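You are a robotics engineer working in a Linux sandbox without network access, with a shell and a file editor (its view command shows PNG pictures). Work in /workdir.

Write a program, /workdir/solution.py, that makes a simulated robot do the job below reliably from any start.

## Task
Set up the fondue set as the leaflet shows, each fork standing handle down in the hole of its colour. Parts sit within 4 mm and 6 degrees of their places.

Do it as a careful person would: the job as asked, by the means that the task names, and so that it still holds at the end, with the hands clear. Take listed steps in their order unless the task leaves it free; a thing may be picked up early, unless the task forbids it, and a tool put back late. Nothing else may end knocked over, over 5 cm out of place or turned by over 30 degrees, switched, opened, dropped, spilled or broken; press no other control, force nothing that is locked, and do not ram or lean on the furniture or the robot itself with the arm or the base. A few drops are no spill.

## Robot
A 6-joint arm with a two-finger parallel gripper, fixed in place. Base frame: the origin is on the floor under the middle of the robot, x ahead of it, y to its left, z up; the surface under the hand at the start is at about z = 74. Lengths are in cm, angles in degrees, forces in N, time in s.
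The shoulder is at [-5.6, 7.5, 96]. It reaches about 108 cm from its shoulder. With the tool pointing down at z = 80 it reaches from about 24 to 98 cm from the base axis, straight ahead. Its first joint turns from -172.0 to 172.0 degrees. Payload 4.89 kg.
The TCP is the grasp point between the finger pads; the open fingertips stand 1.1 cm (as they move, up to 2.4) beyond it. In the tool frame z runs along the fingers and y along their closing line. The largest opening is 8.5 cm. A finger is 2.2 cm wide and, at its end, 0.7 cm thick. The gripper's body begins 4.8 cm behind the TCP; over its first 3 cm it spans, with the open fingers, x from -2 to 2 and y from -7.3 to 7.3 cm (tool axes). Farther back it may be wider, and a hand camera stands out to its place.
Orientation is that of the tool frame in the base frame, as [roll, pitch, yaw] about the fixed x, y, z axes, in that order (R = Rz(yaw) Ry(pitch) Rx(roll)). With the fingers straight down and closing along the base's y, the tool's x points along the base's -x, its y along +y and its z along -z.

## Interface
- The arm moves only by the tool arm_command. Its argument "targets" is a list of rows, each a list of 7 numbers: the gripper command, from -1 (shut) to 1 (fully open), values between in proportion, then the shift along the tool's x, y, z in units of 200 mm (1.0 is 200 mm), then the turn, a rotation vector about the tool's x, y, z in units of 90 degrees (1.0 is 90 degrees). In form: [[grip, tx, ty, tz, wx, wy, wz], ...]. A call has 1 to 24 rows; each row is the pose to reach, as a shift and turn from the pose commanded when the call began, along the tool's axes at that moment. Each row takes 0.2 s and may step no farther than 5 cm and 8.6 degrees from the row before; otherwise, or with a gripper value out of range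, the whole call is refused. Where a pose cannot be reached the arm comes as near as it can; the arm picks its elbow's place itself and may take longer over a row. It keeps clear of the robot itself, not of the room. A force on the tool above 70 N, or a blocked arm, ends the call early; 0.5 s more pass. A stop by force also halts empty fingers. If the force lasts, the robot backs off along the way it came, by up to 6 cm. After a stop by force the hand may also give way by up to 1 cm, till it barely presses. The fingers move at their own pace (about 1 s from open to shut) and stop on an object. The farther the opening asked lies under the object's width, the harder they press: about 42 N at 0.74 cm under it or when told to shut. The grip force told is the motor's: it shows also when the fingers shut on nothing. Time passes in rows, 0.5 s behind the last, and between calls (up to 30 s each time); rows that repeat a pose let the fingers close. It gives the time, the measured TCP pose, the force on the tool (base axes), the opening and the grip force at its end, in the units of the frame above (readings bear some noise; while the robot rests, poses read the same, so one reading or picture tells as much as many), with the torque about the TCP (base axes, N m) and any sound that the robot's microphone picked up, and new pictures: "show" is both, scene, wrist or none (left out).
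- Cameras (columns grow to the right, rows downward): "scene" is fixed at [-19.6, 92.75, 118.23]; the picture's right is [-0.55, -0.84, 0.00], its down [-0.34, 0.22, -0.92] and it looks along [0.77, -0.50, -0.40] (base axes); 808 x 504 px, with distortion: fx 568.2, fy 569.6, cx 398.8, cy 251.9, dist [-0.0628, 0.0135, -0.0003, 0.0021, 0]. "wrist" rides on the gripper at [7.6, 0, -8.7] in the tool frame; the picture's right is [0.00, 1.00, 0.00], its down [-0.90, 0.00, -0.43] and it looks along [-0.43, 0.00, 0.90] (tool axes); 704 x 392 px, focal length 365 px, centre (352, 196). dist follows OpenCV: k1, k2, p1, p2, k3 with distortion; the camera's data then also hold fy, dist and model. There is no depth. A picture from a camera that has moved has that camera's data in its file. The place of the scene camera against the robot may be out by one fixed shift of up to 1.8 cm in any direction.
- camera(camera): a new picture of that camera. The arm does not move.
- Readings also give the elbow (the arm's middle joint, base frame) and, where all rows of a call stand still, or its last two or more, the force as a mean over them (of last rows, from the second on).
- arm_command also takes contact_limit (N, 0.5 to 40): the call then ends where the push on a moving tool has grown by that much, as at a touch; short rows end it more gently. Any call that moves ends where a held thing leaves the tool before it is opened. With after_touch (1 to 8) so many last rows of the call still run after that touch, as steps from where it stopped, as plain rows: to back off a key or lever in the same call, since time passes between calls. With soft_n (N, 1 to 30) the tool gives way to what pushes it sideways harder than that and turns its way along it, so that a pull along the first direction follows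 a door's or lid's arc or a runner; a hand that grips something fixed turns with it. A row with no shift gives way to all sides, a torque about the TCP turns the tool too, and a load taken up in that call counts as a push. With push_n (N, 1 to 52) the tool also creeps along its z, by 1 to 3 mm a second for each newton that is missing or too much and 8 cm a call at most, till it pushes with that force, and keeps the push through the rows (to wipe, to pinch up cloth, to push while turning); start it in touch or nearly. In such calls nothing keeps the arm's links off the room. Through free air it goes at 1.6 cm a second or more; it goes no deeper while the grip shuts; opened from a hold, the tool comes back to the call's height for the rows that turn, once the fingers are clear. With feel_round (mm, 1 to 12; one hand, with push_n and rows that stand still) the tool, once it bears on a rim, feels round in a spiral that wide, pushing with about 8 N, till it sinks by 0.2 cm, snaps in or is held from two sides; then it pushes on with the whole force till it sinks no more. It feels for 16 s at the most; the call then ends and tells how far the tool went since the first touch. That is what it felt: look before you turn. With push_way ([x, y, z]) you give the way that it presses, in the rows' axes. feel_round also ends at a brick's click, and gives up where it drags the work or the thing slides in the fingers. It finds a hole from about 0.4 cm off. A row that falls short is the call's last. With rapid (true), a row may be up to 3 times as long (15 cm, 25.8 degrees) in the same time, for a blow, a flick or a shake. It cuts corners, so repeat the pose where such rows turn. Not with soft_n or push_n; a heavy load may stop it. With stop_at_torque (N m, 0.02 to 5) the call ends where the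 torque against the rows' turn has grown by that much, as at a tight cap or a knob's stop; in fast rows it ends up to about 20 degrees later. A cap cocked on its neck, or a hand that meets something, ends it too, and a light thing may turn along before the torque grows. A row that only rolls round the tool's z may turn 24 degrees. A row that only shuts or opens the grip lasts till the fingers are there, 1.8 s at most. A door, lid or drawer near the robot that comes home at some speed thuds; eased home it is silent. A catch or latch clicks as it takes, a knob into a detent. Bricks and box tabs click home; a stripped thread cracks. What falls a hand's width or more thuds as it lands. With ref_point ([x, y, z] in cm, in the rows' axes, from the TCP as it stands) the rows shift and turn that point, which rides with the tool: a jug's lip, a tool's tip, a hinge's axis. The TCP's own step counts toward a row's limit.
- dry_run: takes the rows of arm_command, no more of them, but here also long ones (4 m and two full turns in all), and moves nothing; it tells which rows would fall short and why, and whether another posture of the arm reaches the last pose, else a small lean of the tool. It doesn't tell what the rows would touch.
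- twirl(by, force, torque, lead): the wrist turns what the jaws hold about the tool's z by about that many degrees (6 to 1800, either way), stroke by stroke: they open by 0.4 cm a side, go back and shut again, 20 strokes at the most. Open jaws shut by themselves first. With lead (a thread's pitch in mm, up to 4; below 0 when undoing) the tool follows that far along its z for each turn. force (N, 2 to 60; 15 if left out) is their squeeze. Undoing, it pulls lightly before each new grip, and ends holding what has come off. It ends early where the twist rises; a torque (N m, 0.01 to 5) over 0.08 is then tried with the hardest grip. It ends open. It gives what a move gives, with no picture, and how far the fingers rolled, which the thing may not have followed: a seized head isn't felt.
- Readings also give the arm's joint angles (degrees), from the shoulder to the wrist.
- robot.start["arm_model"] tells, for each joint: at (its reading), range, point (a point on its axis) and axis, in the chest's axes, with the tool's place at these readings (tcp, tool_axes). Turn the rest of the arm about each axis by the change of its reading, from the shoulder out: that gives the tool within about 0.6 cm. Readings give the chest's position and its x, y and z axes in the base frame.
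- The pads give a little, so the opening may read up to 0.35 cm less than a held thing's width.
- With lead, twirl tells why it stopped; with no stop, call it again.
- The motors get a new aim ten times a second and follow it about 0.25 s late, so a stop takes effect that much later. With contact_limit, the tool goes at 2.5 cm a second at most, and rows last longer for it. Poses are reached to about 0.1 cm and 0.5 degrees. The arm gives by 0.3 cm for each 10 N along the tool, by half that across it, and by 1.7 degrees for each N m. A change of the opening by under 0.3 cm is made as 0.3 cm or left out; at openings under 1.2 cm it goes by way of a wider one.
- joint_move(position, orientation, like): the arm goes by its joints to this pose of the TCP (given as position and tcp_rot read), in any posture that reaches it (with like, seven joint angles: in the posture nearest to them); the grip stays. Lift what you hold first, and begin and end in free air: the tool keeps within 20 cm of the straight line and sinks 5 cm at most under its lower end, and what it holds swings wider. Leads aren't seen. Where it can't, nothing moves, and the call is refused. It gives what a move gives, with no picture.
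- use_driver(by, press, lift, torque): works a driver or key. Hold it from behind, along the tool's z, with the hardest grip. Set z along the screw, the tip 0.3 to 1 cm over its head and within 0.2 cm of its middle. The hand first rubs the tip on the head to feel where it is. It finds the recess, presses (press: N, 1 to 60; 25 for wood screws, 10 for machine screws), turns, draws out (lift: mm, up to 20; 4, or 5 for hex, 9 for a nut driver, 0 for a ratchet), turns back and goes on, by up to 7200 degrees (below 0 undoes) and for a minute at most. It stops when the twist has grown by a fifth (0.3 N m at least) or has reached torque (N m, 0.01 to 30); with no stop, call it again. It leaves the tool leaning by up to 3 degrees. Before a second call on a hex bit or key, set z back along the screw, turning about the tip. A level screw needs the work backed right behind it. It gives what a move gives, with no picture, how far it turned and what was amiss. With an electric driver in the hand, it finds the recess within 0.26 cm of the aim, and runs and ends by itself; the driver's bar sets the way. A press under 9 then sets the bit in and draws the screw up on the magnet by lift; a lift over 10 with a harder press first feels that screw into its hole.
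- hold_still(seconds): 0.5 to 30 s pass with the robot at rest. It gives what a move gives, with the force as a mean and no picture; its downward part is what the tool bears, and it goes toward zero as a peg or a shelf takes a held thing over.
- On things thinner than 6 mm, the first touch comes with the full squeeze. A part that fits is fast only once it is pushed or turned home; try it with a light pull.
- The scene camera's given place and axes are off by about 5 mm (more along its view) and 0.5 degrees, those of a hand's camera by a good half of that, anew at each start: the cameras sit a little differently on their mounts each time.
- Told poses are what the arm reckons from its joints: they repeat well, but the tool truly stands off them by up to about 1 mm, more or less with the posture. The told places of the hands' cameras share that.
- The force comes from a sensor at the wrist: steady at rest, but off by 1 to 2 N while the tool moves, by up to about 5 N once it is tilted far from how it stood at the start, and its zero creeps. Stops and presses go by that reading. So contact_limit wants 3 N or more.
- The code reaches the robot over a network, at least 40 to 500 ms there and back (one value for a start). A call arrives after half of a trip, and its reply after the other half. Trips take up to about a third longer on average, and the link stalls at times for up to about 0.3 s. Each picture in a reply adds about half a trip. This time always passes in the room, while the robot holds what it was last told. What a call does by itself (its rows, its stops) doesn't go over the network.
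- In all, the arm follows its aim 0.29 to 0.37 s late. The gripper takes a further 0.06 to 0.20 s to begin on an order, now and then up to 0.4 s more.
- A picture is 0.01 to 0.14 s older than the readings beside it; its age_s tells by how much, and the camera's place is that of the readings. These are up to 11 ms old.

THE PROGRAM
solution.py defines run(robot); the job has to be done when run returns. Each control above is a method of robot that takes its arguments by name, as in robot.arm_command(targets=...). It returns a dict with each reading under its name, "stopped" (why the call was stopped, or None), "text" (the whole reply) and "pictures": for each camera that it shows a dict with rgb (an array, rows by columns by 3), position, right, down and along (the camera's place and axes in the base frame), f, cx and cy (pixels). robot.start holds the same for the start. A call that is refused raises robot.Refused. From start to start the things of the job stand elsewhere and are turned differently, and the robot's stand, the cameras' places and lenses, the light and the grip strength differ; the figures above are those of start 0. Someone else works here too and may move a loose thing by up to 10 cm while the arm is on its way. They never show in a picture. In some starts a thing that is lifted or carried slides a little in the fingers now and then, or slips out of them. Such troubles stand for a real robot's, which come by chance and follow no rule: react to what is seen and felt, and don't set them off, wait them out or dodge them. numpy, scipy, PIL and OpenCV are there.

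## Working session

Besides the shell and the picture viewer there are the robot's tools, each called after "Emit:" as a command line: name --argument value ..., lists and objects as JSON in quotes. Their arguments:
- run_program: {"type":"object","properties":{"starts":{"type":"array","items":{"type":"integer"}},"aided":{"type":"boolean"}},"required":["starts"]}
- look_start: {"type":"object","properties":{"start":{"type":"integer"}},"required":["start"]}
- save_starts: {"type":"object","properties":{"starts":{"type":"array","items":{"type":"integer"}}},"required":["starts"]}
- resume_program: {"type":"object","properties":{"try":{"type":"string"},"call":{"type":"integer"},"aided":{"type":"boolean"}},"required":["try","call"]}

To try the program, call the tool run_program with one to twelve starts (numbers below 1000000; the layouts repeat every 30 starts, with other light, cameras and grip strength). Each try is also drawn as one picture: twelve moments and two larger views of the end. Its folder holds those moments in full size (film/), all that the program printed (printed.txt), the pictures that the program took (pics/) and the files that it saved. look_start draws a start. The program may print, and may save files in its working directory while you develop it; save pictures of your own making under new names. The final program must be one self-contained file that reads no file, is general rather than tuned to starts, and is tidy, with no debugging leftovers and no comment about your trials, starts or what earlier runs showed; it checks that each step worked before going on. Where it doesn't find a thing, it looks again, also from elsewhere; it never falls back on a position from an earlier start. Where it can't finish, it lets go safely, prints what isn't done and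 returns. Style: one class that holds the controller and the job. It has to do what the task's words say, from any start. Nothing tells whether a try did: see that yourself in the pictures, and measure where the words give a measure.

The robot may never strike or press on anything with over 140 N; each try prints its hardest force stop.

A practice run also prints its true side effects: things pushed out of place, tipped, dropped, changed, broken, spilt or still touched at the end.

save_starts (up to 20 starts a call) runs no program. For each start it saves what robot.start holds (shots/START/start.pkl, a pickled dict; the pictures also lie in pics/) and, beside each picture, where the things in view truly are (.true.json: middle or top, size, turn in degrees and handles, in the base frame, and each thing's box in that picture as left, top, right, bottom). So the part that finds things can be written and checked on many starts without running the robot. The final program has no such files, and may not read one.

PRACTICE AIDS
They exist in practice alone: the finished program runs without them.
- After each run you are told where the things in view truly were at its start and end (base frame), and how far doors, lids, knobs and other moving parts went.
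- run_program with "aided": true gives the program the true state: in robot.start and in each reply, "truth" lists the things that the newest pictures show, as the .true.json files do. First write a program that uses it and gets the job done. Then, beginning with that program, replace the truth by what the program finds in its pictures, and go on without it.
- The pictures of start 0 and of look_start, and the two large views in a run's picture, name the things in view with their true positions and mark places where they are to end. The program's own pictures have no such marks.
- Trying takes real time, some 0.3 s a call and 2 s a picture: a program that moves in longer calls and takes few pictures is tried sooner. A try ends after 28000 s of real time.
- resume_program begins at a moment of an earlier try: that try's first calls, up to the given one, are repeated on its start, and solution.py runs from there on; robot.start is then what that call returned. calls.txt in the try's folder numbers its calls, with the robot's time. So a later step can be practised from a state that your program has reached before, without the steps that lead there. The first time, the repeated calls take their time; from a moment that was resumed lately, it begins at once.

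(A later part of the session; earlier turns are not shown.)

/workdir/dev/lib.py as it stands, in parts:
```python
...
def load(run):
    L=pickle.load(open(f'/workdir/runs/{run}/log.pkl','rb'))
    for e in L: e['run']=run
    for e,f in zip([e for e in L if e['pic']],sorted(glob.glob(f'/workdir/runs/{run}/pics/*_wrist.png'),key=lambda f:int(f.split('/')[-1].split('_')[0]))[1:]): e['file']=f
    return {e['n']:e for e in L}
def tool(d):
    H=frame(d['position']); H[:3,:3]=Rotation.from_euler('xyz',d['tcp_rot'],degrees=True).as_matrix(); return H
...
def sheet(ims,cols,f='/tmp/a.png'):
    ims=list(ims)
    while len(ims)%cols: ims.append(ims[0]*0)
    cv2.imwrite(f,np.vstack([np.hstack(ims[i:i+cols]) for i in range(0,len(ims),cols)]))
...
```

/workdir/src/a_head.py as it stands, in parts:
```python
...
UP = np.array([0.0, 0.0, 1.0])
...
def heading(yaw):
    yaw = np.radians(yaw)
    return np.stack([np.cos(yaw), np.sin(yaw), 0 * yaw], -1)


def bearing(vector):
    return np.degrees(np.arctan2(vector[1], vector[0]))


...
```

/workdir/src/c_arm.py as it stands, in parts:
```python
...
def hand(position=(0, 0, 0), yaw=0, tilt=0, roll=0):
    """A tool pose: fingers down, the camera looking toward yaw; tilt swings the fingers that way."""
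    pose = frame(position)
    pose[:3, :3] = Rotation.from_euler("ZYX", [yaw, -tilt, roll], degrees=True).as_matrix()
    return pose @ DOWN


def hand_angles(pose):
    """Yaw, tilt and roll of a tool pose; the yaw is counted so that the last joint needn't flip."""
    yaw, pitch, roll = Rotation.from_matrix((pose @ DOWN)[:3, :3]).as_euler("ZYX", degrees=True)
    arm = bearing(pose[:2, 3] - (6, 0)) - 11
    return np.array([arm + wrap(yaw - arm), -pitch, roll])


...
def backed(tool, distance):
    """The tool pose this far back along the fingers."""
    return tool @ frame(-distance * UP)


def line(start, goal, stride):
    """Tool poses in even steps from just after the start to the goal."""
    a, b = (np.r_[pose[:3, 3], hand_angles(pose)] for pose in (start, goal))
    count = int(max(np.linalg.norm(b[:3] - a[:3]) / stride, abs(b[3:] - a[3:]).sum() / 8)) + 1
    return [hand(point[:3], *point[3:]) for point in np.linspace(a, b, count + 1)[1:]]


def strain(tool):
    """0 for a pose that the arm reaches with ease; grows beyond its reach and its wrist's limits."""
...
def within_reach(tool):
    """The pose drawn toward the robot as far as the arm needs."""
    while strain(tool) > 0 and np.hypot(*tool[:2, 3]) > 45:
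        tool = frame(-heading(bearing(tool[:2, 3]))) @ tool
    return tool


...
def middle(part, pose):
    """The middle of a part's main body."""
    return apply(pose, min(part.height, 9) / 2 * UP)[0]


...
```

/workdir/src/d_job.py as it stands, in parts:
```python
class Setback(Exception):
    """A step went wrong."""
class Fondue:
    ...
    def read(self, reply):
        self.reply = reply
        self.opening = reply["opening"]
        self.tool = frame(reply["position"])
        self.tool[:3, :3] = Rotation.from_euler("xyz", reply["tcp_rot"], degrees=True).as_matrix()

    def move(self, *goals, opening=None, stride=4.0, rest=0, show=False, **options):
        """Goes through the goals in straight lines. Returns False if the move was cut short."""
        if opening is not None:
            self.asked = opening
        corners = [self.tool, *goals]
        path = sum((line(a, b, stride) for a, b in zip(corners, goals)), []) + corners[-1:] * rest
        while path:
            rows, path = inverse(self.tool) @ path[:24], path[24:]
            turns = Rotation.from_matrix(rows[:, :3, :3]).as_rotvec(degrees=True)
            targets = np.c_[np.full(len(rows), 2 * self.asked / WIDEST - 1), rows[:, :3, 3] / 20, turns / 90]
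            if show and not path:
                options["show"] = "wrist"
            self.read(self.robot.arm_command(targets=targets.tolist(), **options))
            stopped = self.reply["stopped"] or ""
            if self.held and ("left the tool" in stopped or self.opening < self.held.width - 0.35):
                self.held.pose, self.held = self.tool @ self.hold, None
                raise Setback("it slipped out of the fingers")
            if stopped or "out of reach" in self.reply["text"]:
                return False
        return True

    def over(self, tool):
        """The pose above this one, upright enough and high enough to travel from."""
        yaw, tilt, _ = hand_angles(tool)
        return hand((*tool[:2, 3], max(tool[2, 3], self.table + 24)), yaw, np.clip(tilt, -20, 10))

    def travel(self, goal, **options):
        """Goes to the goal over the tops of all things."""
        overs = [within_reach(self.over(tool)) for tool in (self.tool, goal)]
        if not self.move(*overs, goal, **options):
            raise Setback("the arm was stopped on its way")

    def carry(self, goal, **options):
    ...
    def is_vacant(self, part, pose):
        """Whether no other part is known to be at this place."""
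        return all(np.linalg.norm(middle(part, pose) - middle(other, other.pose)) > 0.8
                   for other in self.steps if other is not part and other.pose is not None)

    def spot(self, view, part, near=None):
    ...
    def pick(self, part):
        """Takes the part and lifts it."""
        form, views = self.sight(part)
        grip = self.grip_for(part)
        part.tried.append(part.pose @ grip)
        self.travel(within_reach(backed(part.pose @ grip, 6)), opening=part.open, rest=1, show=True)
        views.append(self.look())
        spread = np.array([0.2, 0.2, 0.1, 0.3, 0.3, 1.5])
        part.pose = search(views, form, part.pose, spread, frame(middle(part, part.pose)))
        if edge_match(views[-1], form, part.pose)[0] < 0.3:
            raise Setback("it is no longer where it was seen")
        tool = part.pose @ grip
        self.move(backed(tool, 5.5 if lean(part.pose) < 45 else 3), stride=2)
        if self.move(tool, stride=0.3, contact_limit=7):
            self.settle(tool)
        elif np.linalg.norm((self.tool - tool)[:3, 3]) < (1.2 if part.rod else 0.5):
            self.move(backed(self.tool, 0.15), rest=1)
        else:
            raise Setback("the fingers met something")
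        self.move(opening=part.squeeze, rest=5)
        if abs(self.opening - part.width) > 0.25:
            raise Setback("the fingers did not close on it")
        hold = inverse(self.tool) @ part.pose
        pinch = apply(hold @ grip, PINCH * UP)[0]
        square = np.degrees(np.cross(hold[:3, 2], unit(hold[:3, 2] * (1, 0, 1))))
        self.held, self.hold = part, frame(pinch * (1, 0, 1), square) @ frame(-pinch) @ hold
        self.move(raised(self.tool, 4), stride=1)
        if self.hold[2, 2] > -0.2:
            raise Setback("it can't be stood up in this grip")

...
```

```bash
cd /workdir && ls runs/012_start6 runs/012_start6/pics | head -60; cat dev/lib.py; cat dev/build.sh; cat dev/show.sh; ls dev; sh dev/show.sh 012_start8
```

```text
runs/012_start6:
calls.txt
film
film.png
log.pkl
out.txt
pics
printed.txt
solution.py

runs/012_start6/pics:
000_scene.json
000_scene.png
000_wrist.json
000_wrist.png
001_wrist.json
001_wrist.png
002_wrist.json
002_wrist.png
004_wrist.json
004_wrist.png
005_wrist.json
005_wrist.png
007_wrist.json
007_wrist.png
008_wrist.json
008_wrist.png
010_wrist.json
010_wrist.png
011_wrist.json
011_wrist.png
013_wrist.json
013_wrist.png
015_wrist.json
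015_wrist.png
017_wrist.json
017_wrist.png
019_wrist.json
019_wrist.png
020_wrist.json
020_wrist.png
022_wrist.json
022_wrist.png
023_wrist.json
023_wrist.png
025_wrist.json
025_wrist.png
027_wrist.json
027_wrist.png
028_wrist.json
028_wrist.png
030_wrist.json
030_wrist.png
031_wrist.json
031_wrist.png
033_wrist.json
033_wrist.png
035_wrist.json
035_wrist.png
036_wrist.json
import pickle,glob,time,sys
exec(''.join(open('/workdir/src/'+f).read() for f in ('a_head.py','b_vision.py','c_arm.py')))
np.set_printoptions(precision=2,suppress=True,linewidth=200)
def load(run):
    L=pickle.load(open(f'/workdir/runs/{run}/log.pkl','rb'))
    for e in L: e['run']=run
    for e,f in zip([e for e in L if e['pic']],sorted(glob.glob(f'/workdir/runs/{run}/pics/*_wrist.png'),key=lambda f:int(f.split('/')[-1].split('_')[0]))[1:]): e['file']=f
    return {e['n']:e for e in L}
def tool(d):
    H=frame(d['position']); H[:3,:3]=Rotation.from_euler('xyz',d['tcp_rot'],degrees=True).as_matrix(); return H
def rgb(d): return cv2.imread(d['file'])[...,::-1].copy()
def mk(d):
    H=tool(d); return make_view(dict(d['pic'],rgb=rgb(d)),H@d['mount'],H,d['opening'])
def draw(d,v,items,sc=1,crop=None):
    a=cv2.resize(rgb(d)[...,::-1],None,fx=sc,fy=sc,interpolation=cv2.INTER_CUBIC).copy()
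    for part,pose,col in items:
        px,n,f=trace(v,part,pose)
        for p,ok in zip(px[f],sample(v.free,px[f])):
            cv2.circle(a,tuple(np.clip((p+.5)*sc-.5,-1e4,1e4).round().astype(int).tolist()),1,col if ok>.5 else (255,0,255),-1)
    if crop is not None:
        c=(np.array(crop[:2])*sc).astype(int); h=int(crop[2]*sc); a=cv2.copyMakeBorder(a,2*h,2*h,2*h,2*h,0)[c[1]+h:c[1]+3*h,c[0]+h:c[0]+3*h].copy()
    cv2.putText(a,str(d['n']),(5,16),0,0.55,(0,255,255),2)
    return a
def sheet(ims,cols,f='/tmp/a.png'):
    ims=list(ims)
    while len(ims)%cols: ims.append(ims[0]*0)
    cv2.imwrite(f,np.vstack([np.hstack(ims[i:i+cols]) for i in range(0,len(ims),cols)]))
def tname(n): return {'ring': 'pot ring', 'pot': 'fondue pot'}.get(n, 'stand leg' if 'leg' in n else n.replace(' fork', ' fondue fork'))
def truth(d,name,near=None):
    name=tname(name); ts=[t for t in d['truth'] if t['name']==name]
    if not ts: return None
    t=min(ts,key=lambda t:np.linalg.norm(np.array(t['centre'][:2])-(d['position'][:2] if near is None else near[:2])))
    c=np.array(t['centre'],float); y=t['yaw']
    if 'board' in name: return frame(c-3.0*heading(y)+1.4*UP,(0,0,y))
    if 'fork' in name and t['tilt']>45: return frame(c+9.6*heading(y),(0,0,y))@frame(turn=(0,-90,0))
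    if name=='fondue pot': c=c+2.4*heading(y)
    return frame(c-t['size'][2]/2*UP,(0,0,y))
cd /workdir; cat src/a_head.py src/b_vision.py src/c_arm.py src/d_job.py > solution.py
[ "$1" = final ] || sed "s/@DROPS@/\"$1\".split()/; s/@SEED@/${2:-0}/" dev/tail.py >> solution.py; python -c "import solution"
# compact trace
grep -vE 'hunt  m|guesses detect|track_board BOARD|STOP insert stopped|survey|calibrate|spot detect|find_board>track' runs/$1/out.txt | sed 's/pick>sight>//; s/insert>approach>//; s/  */ /g' | cut -c1-${2:-200}
base.py
build.sh
cal.pkl
colours.py
dims.py
dims2.py
dims3.py
fitboard.py
fitparts.py
fix.pkl
ik.py
lib.py
ml.py
mont.py
proto.py
proto2.py
show.sh
t1.py
t2.py
t3.py
t4.py
tail.py
tg.py
th.py
v0.py
CAL [52.79 47.77 76.77] -16.199667755965248 [ 7.55 -0.17 -8.66] [(array([52.72, 47.83, 75.4 ]), -16.0)]
== candle cup t 46.6 # 11
 #13 pick m [0.89 0.9 ] e 0.94 51 d [ 0.03 0.02 -0.07] [ 0.2 -0.3 0. ] err [ 0.1 -0.08 -0.02] lean 0.4/0 yaw 0.0/-39.0
 #23 gauge m [0.78] e 0.78 38 d [ 0.06 -0.01 -0.05] [ 0.1 -0.2 -0. ] err [ 0.04 -0.04 -0.1 ] lean 0.4/1 yaw -1.1/-40.0
 #23 gauge m [0.78] e 0.78 38 d [ 0.06 -0.01 -0.06] [ 0.1 -0.3 -0. ] err [ 0.04 -0.03 -0.11] lean 0.4/1 yaw -1.1/-40.0
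 #26 insert>is_down>gauge m [0.71] e 0.71 35 d [-0.04 -0.01 0.05] [ 0.1 -0.3 -0. ] err [ 0.03 -0.04 -0.04] lean 0.5/0 yaw -1.1/-40.0
 #26 insert>is_down>gauge m [0.72] e 0.72 35 d [-0.04 -0.01 0.06] [ 0.1 -0.3 -0. ] err [ 0.03 -0.04 -0.04] lean 0.4/0 yaw -1.1/-40.0
 #26 release in board [ 0.04 -0.08 0.02] lean 0.5 tool [74.3 -0.2 -0.1] turn 91 F [-0.1, 0.9, 1.2]
 #30 is_seated m [0.95 0.59] e 0.94 52 d [ 0.04 -0.11 0.08] [ 1.1 -1. -0.1] err [ 0.01 -0.08 0.04] lean 1.5/0 yaw -16.3/-40.0
== tea light t 93.9 # 30
 #32 pick m [0.88 0.89] e 0.89 37 d [ 0.02 0.01 -0. ] [ 0.1 -0. -0. ] err [ 0.07 -0.05 0.03] lean 0.2/0 yaw 0.0/-39.0
 #40 gauge m [0.82] e 0.82 27 d [ 0.09 -0.01 -0.09] [ 0.1 -0. -0.1] err [ 0.06 -0.05 -0.15] lean 0.3/1 yaw 14.0/-25.0
 #40 gauge m [0.82] e 0.82 27 d [ 0.1 -0.01 -0.12] [ 0.1 -0.2 0. ] err [ 0.06 -0.03 -0.18] lean 0.4/1 yaw 14.0/-25.0
 #46 insert>is_down>gauge m [0.85] e 0.85 28 d [-0.03 -0.01 0.13] [ 0.2 -0.2 0. ] err [ 0.05 0.03 -0.13] lean 0.3/0 yaw 14.0/-25.0
 #46 insert>is_down>gauge m [0.85] e 0.85 28 d [-0.04 -0.01 0.16] [ 0.2 -0. -0. ] err [ 0.05 0.01 -0.11] lean 0.2/0 yaw 13.9/-25.0
 #46 release in board [ 0.04 0.01 -0.03] lean 0.3 tool [73.9 0.1 -0.2] turn 90 F [-0.3, 0.3, 0.4]
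 #50 is_seated m [0.96 0.85] e 0.85 35 d [ 0.03 -0.04 0.08] [ 1.7 -0.7 0. ] err [0.01 0. 0.08] lean 1.8/0 yaw -16.1/-25.0
== leg 1 t 141.2 # 50
 #52 pick m [0.71 0.84] e 0.84 34 d [-0. 0. 0.] [ 0. -0. 0.] err [ 0.08 -0.03 -0.03] lean 0.1/0 yaw 0.0/-39.0
 #58 gauge m [0.6] e 0.60 22 d [ 0.05 -0.02 -0.05] [ 0.1 -0.2 -0. ] err [ 0.14 -0.05 -0.11] lean 0.3/1 yaw -31.1/-70.0
 #58 gauge m [0.61] e 0.61 22 d [ 0.13 -0.02 -0.15] [ 0.1 0.1 -0. ] err [ 0.17 0.01 -0.21] lean 0.6/1 yaw -31.1/-70.0
 #62 release in board [0.04 0.03 0.01] lean 0.3 tool [58.4 -0.3 0.2] turn 75 F [-0.4, 1.4, 0.9]
 #66 is_seated m [0.75 0.84] e 0.84 35 d [-0. -0. -0.01] [0.2 0.2 0. ] err [ 0.05 -0.07 -0.08] lean 0.2/0 yaw -16.1/-70.0
== leg 2 t 185.1 # 66
 #68 pick m [0.77 0.76] e 0.76 30 d [ 0.03 0.02 -0.11] [0. 0.1 0. ] err [ 0.12 -0.05 -0.1 ] lean 0.1/0 yaw 0.0/-39.0
 #74 gauge m [0.59] e 0.59 22 d [ 0.03 -0.02 -0.02] [ 0. -0.3 -0. ] err [ 0.04 0.05 -0.15] lean 0.3/0 yaw -16.6/-55.0
 #74 gauge m [0.6] e 0.60 22 d [ 0.05 -0.02 -0.04] [ 0. -0.1 -0. ] err [ 0.04 0.07 -0.18] lean 0.2/0 yaw -16.6/-55.0
 #77 release in board [ 0.07 0.01 -0.05] lean 0.1 tool [74. -0.7 -0.1] turn 90 F [-0.6, 1.3, 0.8]
 #81 is_seated m [0.79 0.84] e 0.84 35 d [ 0.02 -0.03 0.05] [0.1 0.3 0. ] err [ 0.01 -0.11 -0.02] lean 0.3/0 yaw -16.1/-55.0
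== leg 3 t 229.5 # 81
 #83 pick m [0.71 0.71] e 0.71 30 d [-0.02 -0. 0.02] [ 0.1 0. -0. ] err [ 0.13 -0.01 -0.06] lean 0.1/0 yaw -0.0/-39.0
 #93 gauge m [0.63] e 0.63 24 d [ 0.06 -0.02 -0.02] [ 0.1 -0.2 -0. ] err [ 0.07 -0.02 -0.08] lean 0.2/0 yaw 13.6/-25.0
 #93 gauge m [0.64] e 0.64 25 d [ 0.1 -0.02 -0.08] [ 0.1 -0. -0. ] err [ 0.07 0.02 -0.14] lean 0.2/0 yaw 13.6/-25.0
 #99 release in board [ 0.02 -0. -0.06] lean 0.3 tool [88.4 -0.1 -0.4] turn 105 F [-0.1, 1.2, 0.6]
 #103 is_seated m [0.66 0.85] e 0.85 36 d [-0. 0. -0.05] [-0.1 0.3 0. ] err [ 0.01 -0.06 -0.08] lean 0.2/0 yaw -16.1/-25.0
== ring t 282.4 # 103
 #105 pick m [0.84 0.87] e 0.87 114 d [ 0.02 0.01 -0. ] [ 0.2 -0. 0.1] err [ 0.07 -0.07 -0.15] lean 0.2/0 yaw 81.0/-39.0
 #115 gauge m [0.7] e 0.70 69 d [-0.02 -0.06 0.06] [0.2 0.3 0.9] err [ 0.02 -0.1 -0.06] lean 0.7/1 yaw 104.9/-15.0
 #115 gauge m [0.7] e 0.70 69 d [-0.02 -0.06 0.07] [0.2 0.3 0.9] err [ 0.02 -0.1 -0.06] lean 0.7/1 yaw 104.9/-15.0
 #121 insert>is_down>gauge m [0.7] e 0.70 69 d [0.02 0. 0.01] [0. 0.2 0.1] err [ 0.02 -0.03 -0.06] lean 0.3/0 yaw 104.0/-16.0
 #121 insert>is_down>gauge m [0.71] e 0.71 69 d [0.01 0. 0.01] [0. 0.2 0.1] err [ 0.02 -0.03 -0.05] lean 0.3/0 yaw 104.0/-16.0
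 #121 release in board [ 0.05 0.03 -0.03] lean 0.3 tool [102.8 0.2 -0. ] turn 119 F [-0.1, 0.6, 1.1]
 #125 is_seated m [0.82 0.8 ] e 0.80 109 d [ 0.04 0.03 -0.09] [-0.5 -0.1 0. ] err [ 0.02 -0.06 -0.1 ] lean 0.5/0 yaw -16.1/-16.0
== pot t 334.6 # 125
 #127 pick m [0.97 0.78] e 0.93 68 d [ 0.01 -0. -0.01] [ 0.3 -0.1 0.1] err [ 0.01 -0.06 -0.1 ] lean 0.2/0 yaw -47.9/-48.0
 #137 gauge m [0.63] e 0.63 29 d [ 0. -0.01 -0.08] [-0. -0. -0.1] err [ 0.06 0.01 -0.09] lean 0.1/1 yaw -16.2/-16.0
 #137 gauge m [0.64] e 0.64 30 d [ 0.01 -0. -0.08] [-0.1 -0.1 -0. ] err [ 0.05 0.01 -0.09] lean 0.1/1 yaw -16.1/-16.0
 #143 insert>is_down>gauge m [0.64] e 0.64 30 d [0. 0. 0.03] [ 0. -0.6 -0. ] err [ 0.05 -0.01 -0.08] lean 0.7/0 yaw -16.2/-16.0
 #143 insert>is_down>gauge m [0.65] e 0.65 30 d [0. 0. 0.03] [-0. -0.6 -0. ] err [ 0.05 -0. -0.08] lean 0.7/0 yaw -16.2/-16.0
 #143 release in board [-0.04 0.1 -0.04] lean 0.7 tool [73.9 -0.2 0.4] turn 90 F [-1.1, 0.6, -1.0]
 #147 is_seated m [0.93 0.84] e 0.98 78 d [-0.04 0.03 0. ] [ 0.3 -0.1 0.2] err [ 0.05 -0.05 -0.06] lean 0.3/0 yaw -16.0/-16.0
== blue fork t 386.6 # 147
 #150 pick m [0.77 0.64] e 0.64 40 d [-0.01 0.02 0.06] [0. 0. 0.4] err [ 0.05 -0.13 -0.1 ] lean 90.1/90 yaw 132.1/132.0
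 #161 gauge m [0.63] e 0.63 31 d [ 0.04 -0.02 -0. ] [-0. 0.2 0. ] err [ 0.07 -0.08 -0.03] lean 0.4/0 yaw -41.1/139.0
 #161 gauge m [0.63] e 0.63 31 d [ 0.05 -0.02 0.02] [-0. 0.3 0. ] err [ 0.08 -0.09 -0.01] lean 0.5/0 yaw -41.1/139.0
 #164 release in board [-0. 0. -0.02] lean 0.1 tool [-40.6 -64.5 0.3] turn -24 F [0.3, 1.2, 4.7]
 #168 is_seated m [0.51 0.57] e 0.57 33 d [ 0.02 -0.03 0.02] [-0.2 0.2 -0. ] err [ 0.03 -0.04 0.02] lean 0.3/0 yaw -16.0/139.0
== yellow fork t 445.0 # 168
 #171 pick m [0.8 0.67] e 0.67 41 d [-0.03 0.01 0.1 ] [-0. -0. 0.1] err [-0. -0.07 -0.04] lean 89.9/90 yaw 132.1/132.0
 #178 gauge m [0.67] e 0.67 32 d [ 0.04 -0.01 0.06] [-0. 0.3 0. ] err [ 0.04 -0.09 -0. ] lean 0.5/0 yaw -36.3/144.0
 #178 gauge m [0.66] e 0.66 32 d [ 0.1 -0.02 0.16] [-0. 0.5 0. ] err [ 0.1 -0.14 0.1 ] lean 0.7/0 yaw -36.3/144.0
 #184 release in board [0.01 0. 0.03] lean 0.3 tool [-36.3 -64.8 -0.1] turn -20 F [0.6, 1.0, 5.2]
 #188 is_seated m [0.52 0.5 ] e 0.50 29 d [ 0.01 -0. 0.06] [ 0.1 0. -0. ] err [ 0.04 -0.15 0.01] lean 0.1/0 yaw -16.3/144.0
== red fork t 501.3 # 188
 #191 pick m [0.76 0.66] e 0.66 41 d [-0.03 0.03 0.12] [-0.1 -0.1 0.3] err [ 0.01 -0.05 -0.07] lean 89.9/90 yaw 132.0/132.0
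 #198 gauge m [0.65] e 0.65 32 d [ 0.09 -0.02 0.05] [ 0. 0.2 -0. ] err [ 0.09 -0.09 0.03] lean 0.4/0 yaw -26.4/153.0
 #198 gauge m [0.65] e 0.65 32 d [ 0.18 -0.02 0.22] [-0. 0.7 -0. ] err [ 0.2 -0.15 0.2 ] lean 0.8/0 yaw -26.4/153.0
 #202 release in board [-0.03 -0.01 0.04] lean 0.4 tool [-27. -64.8 -0.8] turn -11 F [1.0, 1.1, 5.1]
 #206 is_seated m [0.52 0.51] e 0.51 29 d [-0.02 0.01 0.02] [0.3 0.2 0. ] err [ 0.04 -0.08 0.01] lean 0.4/0 yaw -16.1/154.0
END t 556.6 calls 207 cpu 39.130492035
```

```bash
cd /workdir && cat dev/tail.py; grep -n "" runs/012_start6/out.txt | sed -n 1,40p | cut -c1-220; cat > /tmp/v.py <<'E'
exec(open('/workdir/dev/lib.py').read())
L=load('012_start6')
ims=[]
for n,e in L.items():
    if 'file' in e and n<=27:
        a=cv2.imread(e['file']); cv2.putText(a,str(n),(5,30),0,1,(0,255,255),2); ims.append(cv2.resize(a,None,fx=.6,fy=.6,interpolation=cv2.INTER_AREA))
sheet(ims,4)
E
python /tmp/v.py
```

```text
# ---- development wrapper
import pickle, sys, time, traceback, zlib
np.set_printoptions(precision=2, suppress=True, linewidth=220)
OUT = open('out.txt', 'w'); LOG = []; CUR = ['']; FF = [None]
DROPS = @DROPS@
def P(*a): print(*a, file=OUT, flush=True)
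def stack():
    f = sys._getframe(); names = []
    while f:
        if f.f_code.co_name in Fondue.__dict__ and 'self' in f.f_locals: names.append(f.f_code.co_name)
        f = f.f_back
    return '>'.join(n for n in names[::-1][1:] if n not in ('accomplish', 'put', 'move'))
class Spy:
    def __init__(s, r):
        s.r = r; s.start = r.start; s.Refused = r.Refused; s.n = 0; s.F = None; s.drop = None; s.dropped = set()
        s.rng = np.random.default_rng(zlib.crc32(np.array(r.start['pictures']['wrist']['position']).tobytes()) + @SEED@)
    def __getattr__(s, name):
        def call(**k):
            F = s.F; where = stack(); fake = False
            if s.drop is not None and F.held:
                rows = k['targets']
                if s.drop < len(rows):
                    rows = [list(r) for r in rows[:s.drop + 3]]
                    while len(rows) < s.drop + 3: rows.append(list(rows[-1]))
                    for r in rows[s.drop:]: r[0] = 2 * (F.held.width + 0.8) / 8.5 - 1
                    k['targets'] = rows; fake = True; s.drop = None
                else: s.drop -= len(rows)
            d = getattr(s.r, name)(**k); s.n += 1
            if fake: d = dict(d, stopped='TEST DROP the held thing left the tool')
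            e = {a: b for a, b in d.items() if a not in ('pictures', 'text')}
            e.update(n=s.n, where=where, mount=F.mount, board=F.board, hold=F.hold, held=F.held.name if F.held else None, cur=CUR[0],
                     poses={p.name: p.pose for p in F.steps}, pic={a: b for a, b in d.get('pictures', {}).get('wrist', {}).items() if a != 'rgb'})
            LOG.append(e)
            if d['stopped'] or 'out of reach' in d['text']: P('  #%d STOP' % s.n, where, (d['stopped'] or 'REACH')[:50], np.array(d['position']), 'F', d['force'], 'op', d['opening'])
            return d
        return call
def tru(F, part):
    nm = {'ring': 'pot ring', 'pot': 'fondue pot'}.get(part.name, 'stand leg' if 'leg' in part.name else part.name.replace(' fork', ' fondue fork'))
    return [t for t in F.reply.get('truth', []) if t['name'] == nm]
def cmp(F, part, pose):
    ts = tru(F, part)
    if not ts or pose is None: return ''
    c = apply(pose, (-2.4 if part.name == 'pot' else 0, 0, part.height / 2))[0]; t = min(ts, key=lambda t: np.linalg.norm(c - t['centre']))
    return 'err %s lean %.1f/%s yaw %.1f/%s' % (c - t['centre'], lean(pose), t['tilt'], bearing(pose[:2, 0]) if lean(pose) < 45 else bearing(-pose[:2, 2]), t['yaw'])
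_search = search
def search(views, part, pose, spread, axes=None, **k):
    t = time.process_time(); r = _search(views, part, pose, spread, axes, **k); A = pose if axes is None else axes; D = inverse(A) @ r @ inverse(pose) @ A; F = FF[0]
    p = [s for s in F.steps if s.name == CUR[0]]
    P('  #%d' % F.robot.n, stack(), 'BOARD' if part is BOARD else '', 'm', np.array([match(v, part, r) for v in views]), 'e %.2f %.0f' % edge_match(views[-1], part, r), 'd', D[:3, 3], Rotation.from_matrix(D[:3, :3]).as_rotvec(degrees=True).round(1), cmp(F, p[0], r) if p and part is not BOARD else '')
    return r
_detect = detect
def detect(view, part, rest, *a, **k):
    t = time.process_time(); r = _detect(view, part, rest, *a, **k); F = FF[0]
    P('  #%d' % F.robot.n, stack(), 'detect', ([s.name for s in F.steps if part is s.waiting or part is s.fallen] + ['other'])[0], ' '.join('%.2f%s' % (m, p[:2, 3].round(1)) for m, p in r[:4]), '%.1fs' % (time.process_time() - t)); return r
def hook(name, after=None, before=None):
    f = getattr(Fondue, name)
    def g(self, *a, **k):
        if before: before(self, *a)
        r = f(self, *a, **k)
        if after: after(self, r, *a)
        return r
    setattr(Fondue, name, g)
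def b_put(F, part): CUR[0] = part.name; P('==', part.name, 't', F.reply['time'], '#', F.robot.n)
hook('put', before=b_put)
hook('calibrate', after=lambda F, r: P('CAL', F.board[:3, 3], bearing(F.board[:2, 0]), F.mount[:3, 3], [(np.array(t['centre']) - 3 * heading(t['yaw']), t['yaw']) for t in F.reply.get('truth', []) if 'board' in t['name']]))
def b_rel(F, *a):
    if F.held: pose = F.tool @ F.hold; P('  #%d release' % F.robot.n, 'in board', (inverse(F.board) @ pose)[:3, 3] - F.held.seat[:3, 3], 'lean %.1f' % lean(pose), 'tool', hand_angles(F.tool), 'turn %.0f' % wrap(hand_angles(F.tool)[0] - bearing(F.board[:2, 0])), 'F', F.reply['force'])
hook('release', before=b_rel)
def a_hunt(F, r, part, point): P('HUNT #%d' % F.robot.n, point, np.array([match(v, r[0], part.pose) for v in r[1]]) if r else '', part.name, 'found' if r else 'NONE', cmp(F, part, part.pose) if r else '', 'truth', [(t['centre'], t['tilt'], t['yaw']) for t in tru(F, part)], 'in board', (inverse(F.board) @ part.pose)[:3, 3] if r else '')
hook('hunt', after=a_hunt)
def b_move(F, *goals):
    s = F.robot
    if F.held and stack().endswith('approach>carry') and any(d in F.held.name for d in DROPS) and F.held.name not in s.dropped:
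        s.dropped.add(F.held.name); s.drop = int(s.rng.integers(len(goals))); P('DROP planned at', s.drop, 'of', len(goals))
hook('move', before=b_move)
def init(s, *a): P('SETBACK', CUR[0], '#%d' % FF[0].robot.n, stack(), *a); Exception.__init__(s, *a)
Setback.__init__ = init
if DROPS:
    _acc = Fondue.accomplish
    Fondue.accomplish = lambda F, part: _acc(F, part) or 'fork' in part.name
def run(robot):
    spy = Spy(robot); F = Fondue(spy); spy.F = F; FF[0] = F
    try: F.work()
    except BaseException: P(traceback.format_exc()); raise
    finally:
        P('END t', F.reply['time'], 'calls', spy.n, 'cpu', time.process_time()); pickle.dump(LOG, open('log.pkl', 'wb'))
1:  #1 prepare>find_board>track_board detect other 0.98[60.2 48.7] 0.36[59.4 47. ] 0.35[61.3 50.2] 0.32[64.8 36.9] 0.2s
2:  #2 prepare>calibrate BOARD m [0.98] e 0.98 153 d [-0.02 -0.07 -0.19] [-0.  -0.2 -0.1] 
3:  #3 prepare>calibrate BOARD m [0.98] e 0.98 153 d [-0.14 -0.02 -0.25] [-0.3 -0.2 -0.4] 
4:  #4 prepare>calibrate BOARD m [0.99] e 0.99 154 d [-0.41 -0.12 -0.13] [-0.1  0.  -0. ] 
5:  #5 prepare>calibrate BOARD m [0.99] e 0.99 154 d [-0.12  0.04 -0.15] [-0.2 -0.3 -0.1] 
6:  #6 prepare>calibrate BOARD m [0.98] e 0.98 154 d [-0.08  0.28 -0.15] [ 0.2 -0.3 -0.1] 
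7:  #7 prepare>calibrate BOARD m [0.96] e 0.96 141 d [-0.08  0.29 -0.24] [ 0.1 -0.3 -0.2] 
8:  #8 prepare>calibrate BOARD m [0.98] e 0.98 150 d [-0.4  -0.08 -0.24] [-0.4 -0.1 -0.4] 
9:CAL [60.   48.91 76.72] -31.26088571929126 [ 7.65 -0.08 -8.55] [(array([60.03, 48.95, 75.4 ]), -31.0)]
10:  #9 prepare>survey>spot detect candle cup 0.35[28.4 65.1] 0.26[35.8 57.7] 0.23[33.1 79.8] 0.23[28.9 76.1] 0.4s
11:  #9 prepare>survey>spot detect tea light 0.86[28.5 64.9] 0.85[35.2 57.6] 0.36[23.9 65.5] 0.35[43.2 81.8] 0.4s
12:  #9 prepare>survey>spot detect leg 1 0.78[37.8 66.7] 0.64[33.8 71.2] 0.62[41.8 62.2] 0.38[54.2 42. ] 0.5s
13:  #9 prepare>survey>spot detect leg 1 0.78[37.8 66.7] 0.64[33.8 71.2] 0.62[41.8 62.2] 0.38[54.2 42. ] 0.5s
14:  #9 prepare>survey>spot detect leg 1 0.78[37.8 66.7] 0.64[33.8 71.2] 0.62[41.8 62.2] 0.38[54.2 42. ] 0.5s
15:  #9 prepare>survey>spot detect ring 0.73[45.3 73.4] 0.27[44.5 72.6] 0.3s
16:  #9 prepare>survey>spot detect pot 0.15[81.2 75.3] 0.14[65.6 72.4] 0.14[67.7 78.2] 0.13[74.7 63.5] 0.3s
17:  #9 prepare>survey>spot detect blue fork  0.0s
18:  #9 prepare>survey>spot detect yellow fork  0.0s
19:  #9 prepare>survey>spot detect red fork 0.23[74.1 72.9] 0.18[71.3 74.6] 0.15[73.4 74.2] 0.13[82.3 72.6] 0.3s
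20:  #10 prepare>survey>spot detect candle cup 0.18[80.3 61.6] 0.17[76.7 65.6] 0.13[80.4 63.3] 0.2s
21:  #10 prepare>survey>spot detect pot 0.97[87.  27.6] 0.47[85.3 26.2] 0.42[87.2 26.2] 0.40[84.8 24.9] 0.7s
22:  #10 prepare>survey>spot detect blue fork 0.70[64.9 21.1] 0.45[70.6 16.2] 0.39[69.4 17.2] 0.25[64.  22.3] 0.4s
23:  #10 prepare>survey>spot detect yellow fork 0.68[70.2 27.2] 0.43[76.3 22. ] 0.36[74.7 23.3] 0.31[69.1 28.1] 0.3s
24:  #10 prepare>survey>spot detect red fork 0.66[67.6 24.2] 0.40[73.2 19.2] 0.40[81.7 37.2] 0.39[72.1 20.2] 0.5s
25:  #11 prepare>survey>spot detect candle cup 0.92[28.3 65.2] 0.50[28.8 63.8] 0.26[88.5 26.3] 0.23[90.1 26.5] 0.3s
26:== candle cup t 49.0 # 11
27:  #12 pick>sight>spot detect candle cup 0.94[28.5 65.1] 0.18[27.3 65.6] 0.16[29.1 66.3] 0.1s
28:  #13 pick>sight>leads>guesses detect candle cup 0.78[28.4 65.1] 0.12[28.1 66.6] 0.1s
29:  #13 pick>sight>leads>guesses detect candle cup 0.81[28.4 65. ] 0.11[27.8 66.5] 0.1s
30:  #14 pick>sight>leads>guesses detect candle cup 0.58[28.5 65.1] 0.36[35.8 57.6] 0.26[28.5 66.3] 0.19[29.3 70. ] 0.2s
31:  #14 pick>sight>leads>guesses detect candle cup 0.60[28.5 65. ] 0.30[35.7 57.6] 0.20[29.1 69.4] 0.15[29.1 66.3] 0.2s
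32:  #15 pick>sight>leads>guesses detect candle cup 0.30[35.7 57.3] 0.28[28.8 65.2] 0.24[77.2 65. ] 0.22[43.4 74.1] 0.2s
33:  #15 pick>sight>leads>guesses detect candle cup 0.28[28.7 65.1] 0.27[35.7 57.7] 0.22[43.4 74.1] 0.20[75.9 65.1] 0.2s
34:  #16 pick>sight>leads>guesses detect candle cup 0.15[80.2 61.5] 0.11[80.5 63. ] 0.1s
35:  #16 pick>sight>leads>guesses detect candle cup 0.15[79.8 60.6] 0.12[80.1 62.1] 0.1s
36:  #17 pick>sight>leads>guesses detect candle cup 0.90[28.2 65.2] 0.47[28.9 63.8] 0.27[88.5 26.1] 0.19[88.8 27.8] 0.2s
37:  #17 pick>sight>leads>guesses detect candle cup 0.86[28.5 64.6] 0.44[29.5 63.3] 0.26[87.5 26.2] 0.21[87.6 27.9] 0.2s
38:  #20 pick>sight>hunt>guesses detect candle cup 0.95[28.6 65.1] 0.37[27.2 65.5] 0.10[27.4 64. ] 0.1s
39:  #20 pick>sight>hunt>guesses detect candle cup 0.71[27.7 65.2] 0.19[26.5 65.8] 0.1s
40:  #20 pick>sight>hunt  m [0.93 0.86 0.88] e 0.94 52 d [-0.01  0.01  0.06] [ 1.7 -0.4  2.3] err [-0.08 -0.1  -0.05] lean 0.4/0 yaw 2.9/-48.0
```

View /tmp/a.png

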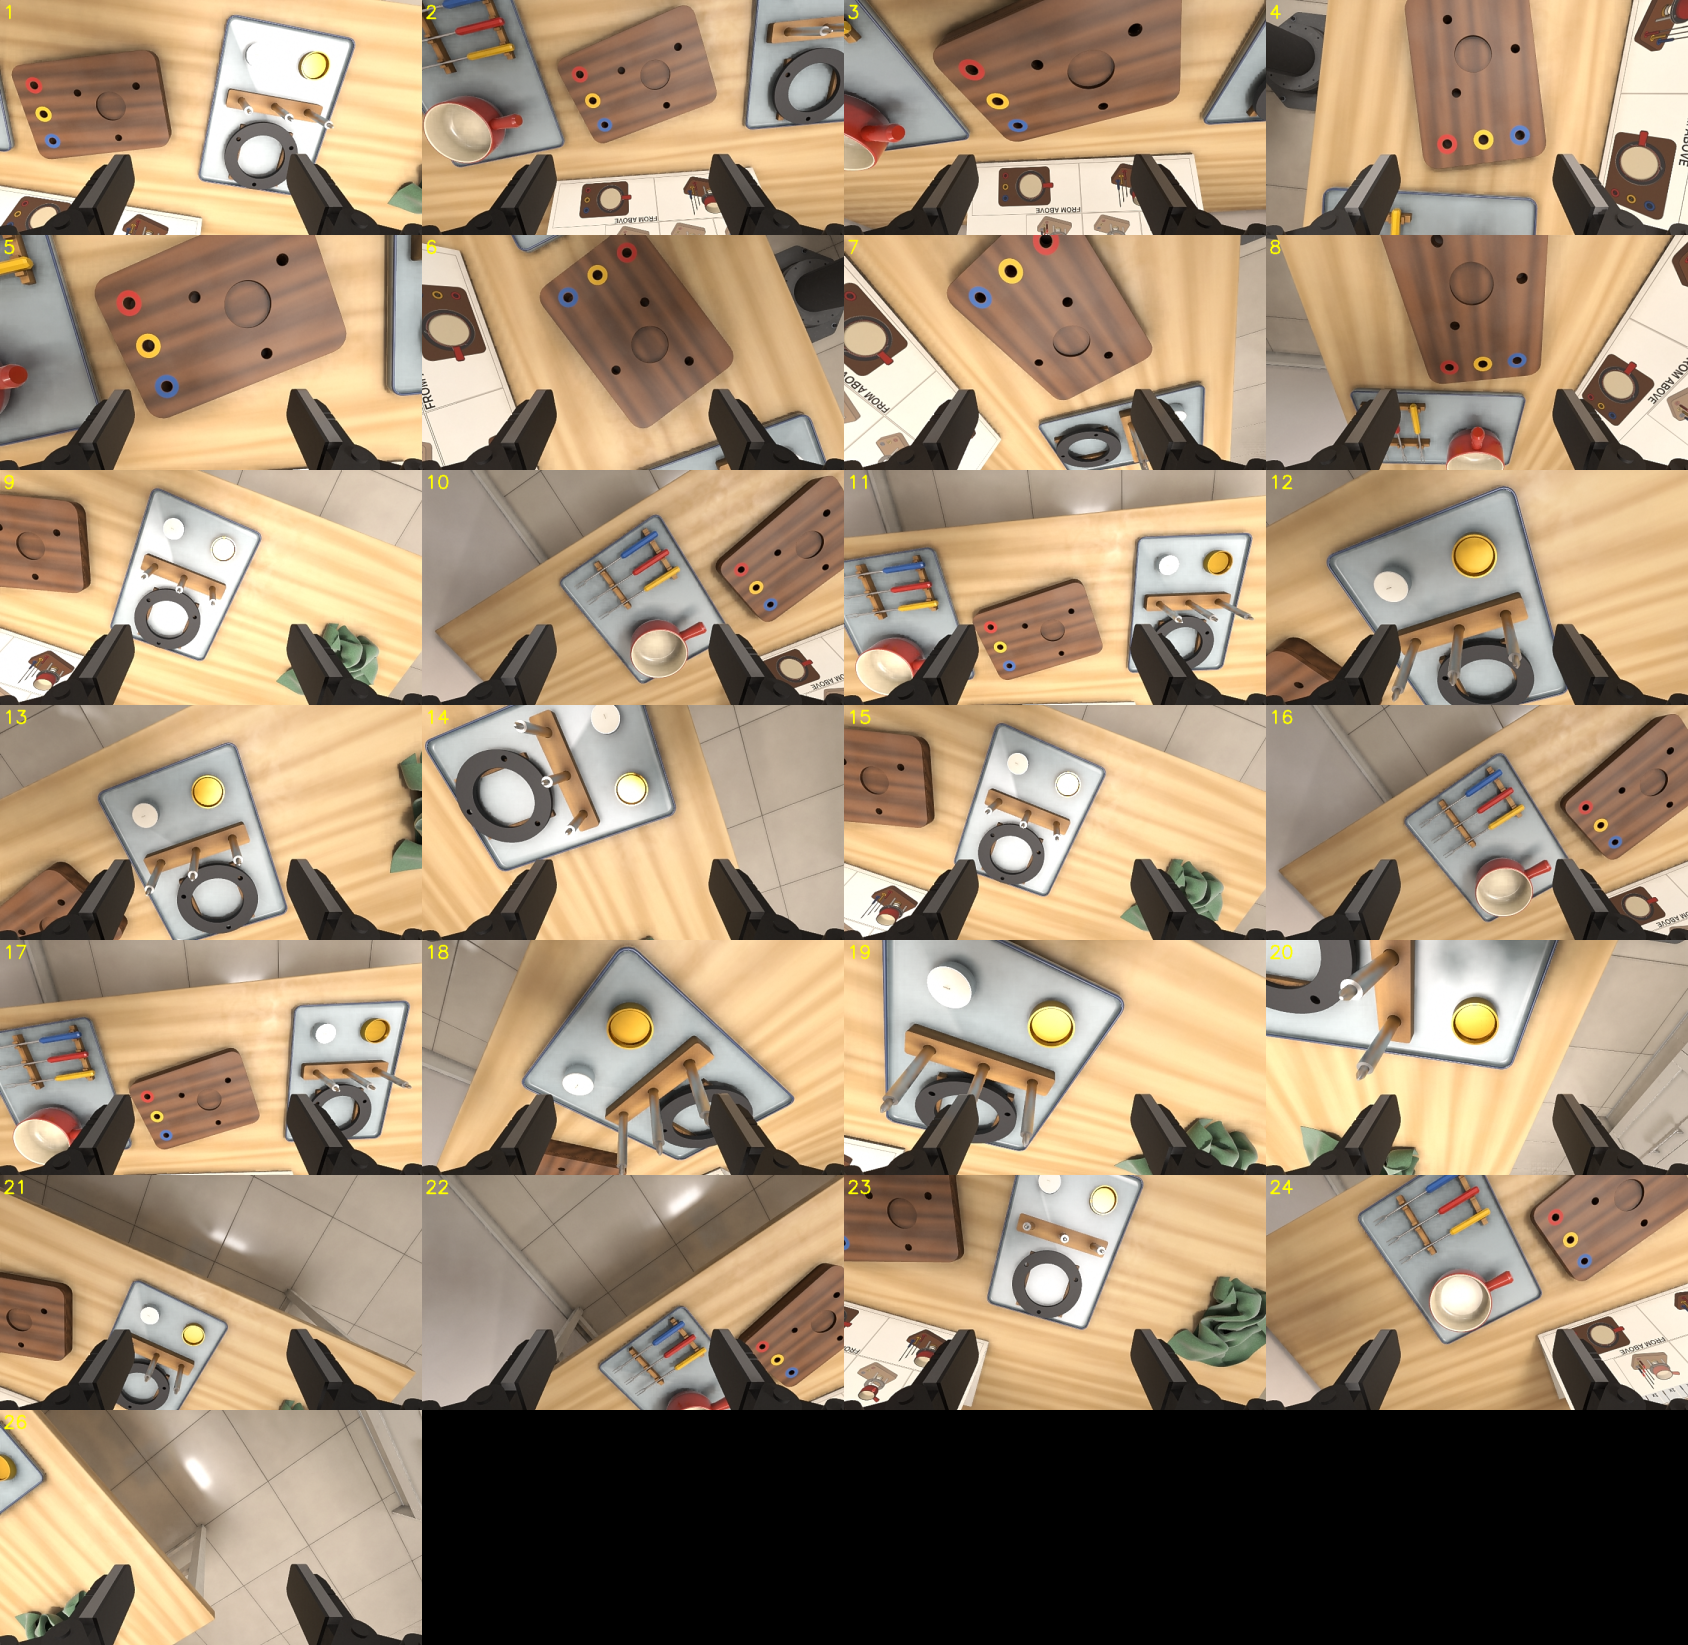

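```bash
cd /workdir && sed -n 24,32p runs/012_start6/calls.txt | cut -c1-400; cat > /tmp/v.py <<'E'
exec(open('/workdir/dev/lib.py').read())
L=load('012_start6')
for n in range(21,30):
    e=L[n]; print(n,e['where'],e['position'],hand_angles(tool(e)),e['joint angles'] if 'joint angles' in e else [k for k in e], strain(tool(e)))
E
python /tmp/v.py; cat dev/ik.py | head -60
```

```text
24 111.3 s arm_command
25 117.8 s arm_command
26 119.4 s arm_command
27 123.1 s arm_command
28 124.8 s arm_command
29 126.3 s arm_command
30 130.7 s arm_command
31 134.9 s arm_command
32 139.1 s arm_command
21 pick>sight>leads>gaze>travel [19.27, 51.2, 107.94] [69.2 -8.3 -0.3] [61.5, 8.1, 0.0, 88.9, 88.7, 91.4, -7.7] 0.0
22 pick>sight>leads>gaze>travel [53.69, 8.62, 107.66] [ 9.  -8.3 -0. ] [-4.8, 2.0, 0.0, 96.0, 90.0, 92.0, -13.7] 0.0
23 pick>sight>leads>gaze>travel [41.34, 69.33, 108.02] [59.1 -8.   0.1] [53.3, 49.2, 0.0, 26.7, 67.9, 90.7, -5.7] 0.0
24 pick>sight>leads>gaze>travel [78.97, 27.59, 107.88] [19.4 -7.7  0.3] [11.1, 49.3, 0.0, 26.8, 68.3, 90.8, -8.3] 0.0
25 pick>sight>leads>gaze>travel [-3.23, 61.01, 107.69] [92.7 -8.1 -0.2] [86.5, 20.3, 0.0, 73.8, 86.0, 91.1, -6.1] 0.0
26 pick>sight>leads>gaze>travel [-10.35, 63.77, 107.91] [99.  -8.2  0.3] [92.9, 26.4, 0.0, 64.7, 82.9, 90.6, -6.1] 0.0
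27 pick>sight>leads>gaze>travel [12.59, 35.94, 107.87] [60.7 -7.9 -0.1] [58.4, -15.8, 0.0, 111.2, 87.5, 90.4, -2.3] 0.0
28 recover>release [12.58, 35.92, 107.86] [60.7 -7.9 -0.1] [58.4, -15.8, 0.0, 111.2, 87.5, 90.4, -2.3] 0.0
29 recover>release [13.02, 36.62, 113.84] [60.7 -7.9 -0.1] [58.4, -14.8, 0.0, 101.8, 79.1, 90.4, -2.3] 0.0
import sys; sys.path.insert(0,'dev')
from base import *
def ik(p,R):
    a=R[:,2]; W=np.asarray(p)-24.2*a; x,y=W[0]-6,W[1]; rho=np.hypot(x,y)
    t=np.arctan2(y,x)-np.arcsin(13.4/rho); u=np.array([np.cos(t),np.sin(t),0]); n=np.array([-u[1],u[0],0])
    e=np.cross(n,a); s=np.linalg.norm(e); e/=s; W1=W+10*e
    d=np.hypot((W1-[6,0,0])@u,W1[2]-96)
    j5=np.degrees(np.arccos(a@n)); j6=np.degrees(np.arctan2(-e@R[:,1],e@R[:,0]))
    return np.degrees(t),d,j5,j6,W1[2]
if __name__=='__main__':
    L=pickle.load(open('runs/004_start23/log.pkl','rb'))
    for d in L[::3]: print(np.round(ik(d['position'],Rot.from_euler('xyz',d['tcp_rot'],degrees=True).as_matrix()),1),d['joint angles'])
    for s in range(30):
        T={t['name']:t for f in('scene','wrist') for t in json.load(open(f'shots/{s}/pics/000_{f}.true.json'))['things']}
        b=T['fondue board']; a=np.radians(b['yaw']); x=np.array([np.cos(a),np.sin(a),0]); y=np.array([-x[1],x[0],0])
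        p=np.array([*b['centre'][:2],83])+8.9*x+5*y
        o='%2d %4d'%(s,b['yaw'])
        for tilt in (45,55,65):
            r=ik(p,tool_R(b['yaw']+180,tilt)); o+=' | %d: d %.1f j5 %3.0f j6 %4.0f z %.0f'%(tilt,*r[1:])
        f=T['yellow fondue fork']; r=ik(f['centre'],tool_R(f['yaw'],25)); o+=' || d %.1f j5 %3.0f j6 %4.0f'%r[1:4]
        r=ik(p,tool_R(b['yaw']+90,60)); o+=' || side d %.1f j5 %3.0f j6 %4.0f z %.0f'%r[1:]
        print(o)
```

```bash
cd /workdir && python - <<'E'
import re
def sub(f,a,b):
    s=open(f).read(); assert s.count(a)==1,(a,s.count(a)); open(f,'w').write(s.replace(a,b))
sub('src/c_arm.py','''    """Tool poses in even steps from just after the start to the goal."""
    a, b = (np.r_[pose[:3, 3], hand_angles(pose)] for pose in (start, goal))
    count = int(max(np.linalg.norm(b[:3] - a[:3]) / stride, abs(b[3:] - a[3:]).sum() / 8)) + 1
    return [hand(point[:3], *point[3:]) for point in np.linspace(a, b, count + 1)[1:]]
''','''    """Tool poses in even steps from just after the start to the goal; a long way bends round the robot."""
    a, b = (np.r_[np.hypot(*pose[:2, 3]), bearing(pose[:2, 3]), pose[2, 3], hand_angles(pose)] for pose in (start, goal))
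    length = np.linalg.norm((b - a)[:3] * (1, np.radians(max(a[0], b[0])), 1))
    count = int(max(length / stride, abs(b - a)[3:].sum() / 8)) + 1
    return [hand(radius * heading(angle) + z * UP, *angles)
            for radius, angle, z, *angles in np.linspace(a, b, count + 1)[1:]]
''')
sub('src/d_job.py','''"""Goes through the goals in straight lines. Returns''','''"""Goes through the goals. Returns''')
sub('src/d_job.py','''        """Goes to the goal over the tops of all things."""
        overs = [within_reach(self.over(tool)) for tool in (self.tool, goal)]
        if not self.move(*overs, goal, **options):
            raise Setback("the arm was stopped on its way")
''','''        """Goes to the goal over the tops of all things. Returns whether it got there."""
        return self.move(*(within_reach(self.over(tool)) for tool in (self.tool, goal)), goal, **options)
''')
sub('src/d_job.py','''        self.travel(within_reach(backed(part.pose @ grip, 6)), opening=part.open, rest=1, show=True)
''','''        if not self.travel(within_reach(backed(part.pose @ grip, 6)), opening=part.open, rest=1, show=True):
            raise Setback("the arm was stopped on its way")
''')
sub('src/d_job.py','''        """Whether no other part is known to be at this place."""
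        return all(np.linalg.norm(middle(part, pose) - middle(other, other.pose)) > 0.8
                   for other in self.steps if other is not part and other.pose is not None)
''','''        """Whether this place is free of the parts that are set up and of the part's twins."""
        return all(np.linalg.norm(middle(part, pose) - middle(other, other.pose)) > 0.8 for other in self.steps
                   if other is not part and other.pose is not None and (other.done or other.waiting is part.waiting))
''')
sub('dev/tail.py',"""(d['stopped'] or 'REACH')[:50]""","""(d['stopped'] or 'REACH '+d['text'][:400])[:50 if d['stopped'] else 400]""")
E
sh dev/build.sh "cup tea leg ring pot fork" 0
```

```text
(no output)
```

Emit:
run_program --starts '[6]' --aided true

```text
start 6: the program ran to its end; ended at 681 s after 154 calls; force stops 0; side effects: none; picture: runs/013_start6/film.png
truly, at the start (base frame, cm): fondue board middle [62.6, 47.4, 75.4], turned -31.0 degrees; stand leg middle [33.9, 71.2, 79.4], turned -48.0 degrees; stand leg middle [37.9, 66.7, 79.4], turned -48.0 degrees; stand leg middle [41.9, 62.3, 79.4], turned -48.0 degrees; candle cup middle [28.6, 65.2, 75.2], turned -48.0 degrees; tea light middle [35.2, 57.7, 75.2], turned -48.0 degrees; pot ring middle [45.3, 73.4, 75.7], turned -48.0 degrees; fondue pot middle [85.3, 29.2, 77.6], turned -42.0 degrees; red fondue fork middle [74.8, 17.8, 76.0], turned 140.0 degrees; yellow fondue fork middle [77.5, 20.8, 76.0], turned 140.0 degrees; blue fondue fork middle [72.2, 14.8, 76.0], turned 140.0 degrees; burner tray middle [39.4, 68.1, 75.0], turned -48.0 degrees
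truly, at the end (base frame, cm): fondue board middle [62.6, 47.4, 75.4], turned -31.0 degrees; stand leg middle [33.9, 71.2, 79.4], turned -48.0 degrees; stand leg middle [37.9, 66.7, 79.4], turned -48.0 degrees; stand leg middle [41.9, 62.3, 79.4], turned -48.0 degrees; candle cup middle [51.9, 55.2, 76.4], turned -66.0 degrees; tea light middle [35.2, 57.7, 75.2], turned -48.0 degrees; pot ring middle [45.4, 73.4, 75.7], turned -48.0 degrees; fondue pot middle [85.3, 29.2, 77.6], turned -42.0 degrees; red fondue fork middle [74.8, 17.8, 76.0], turned 140.0 degrees; yellow fondue fork middle [77.5, 20.8, 76.0], turned 140.0 degrees; blue fondue fork middle [72.2, 14.8, 76.0], turned 140.0 degrees
candle cup: it slipped out of the fingers
candle cup: it is not to be seen
candle cup: it is not to be seen
candle cup: it is not to be seen
candle cup: it is not to be seen
candle cup: it is not to be seen
Not done: candle cup, tea light, leg 1, leg 2, leg 3, ring, pot, blue fork, yellow fork, red fork
```

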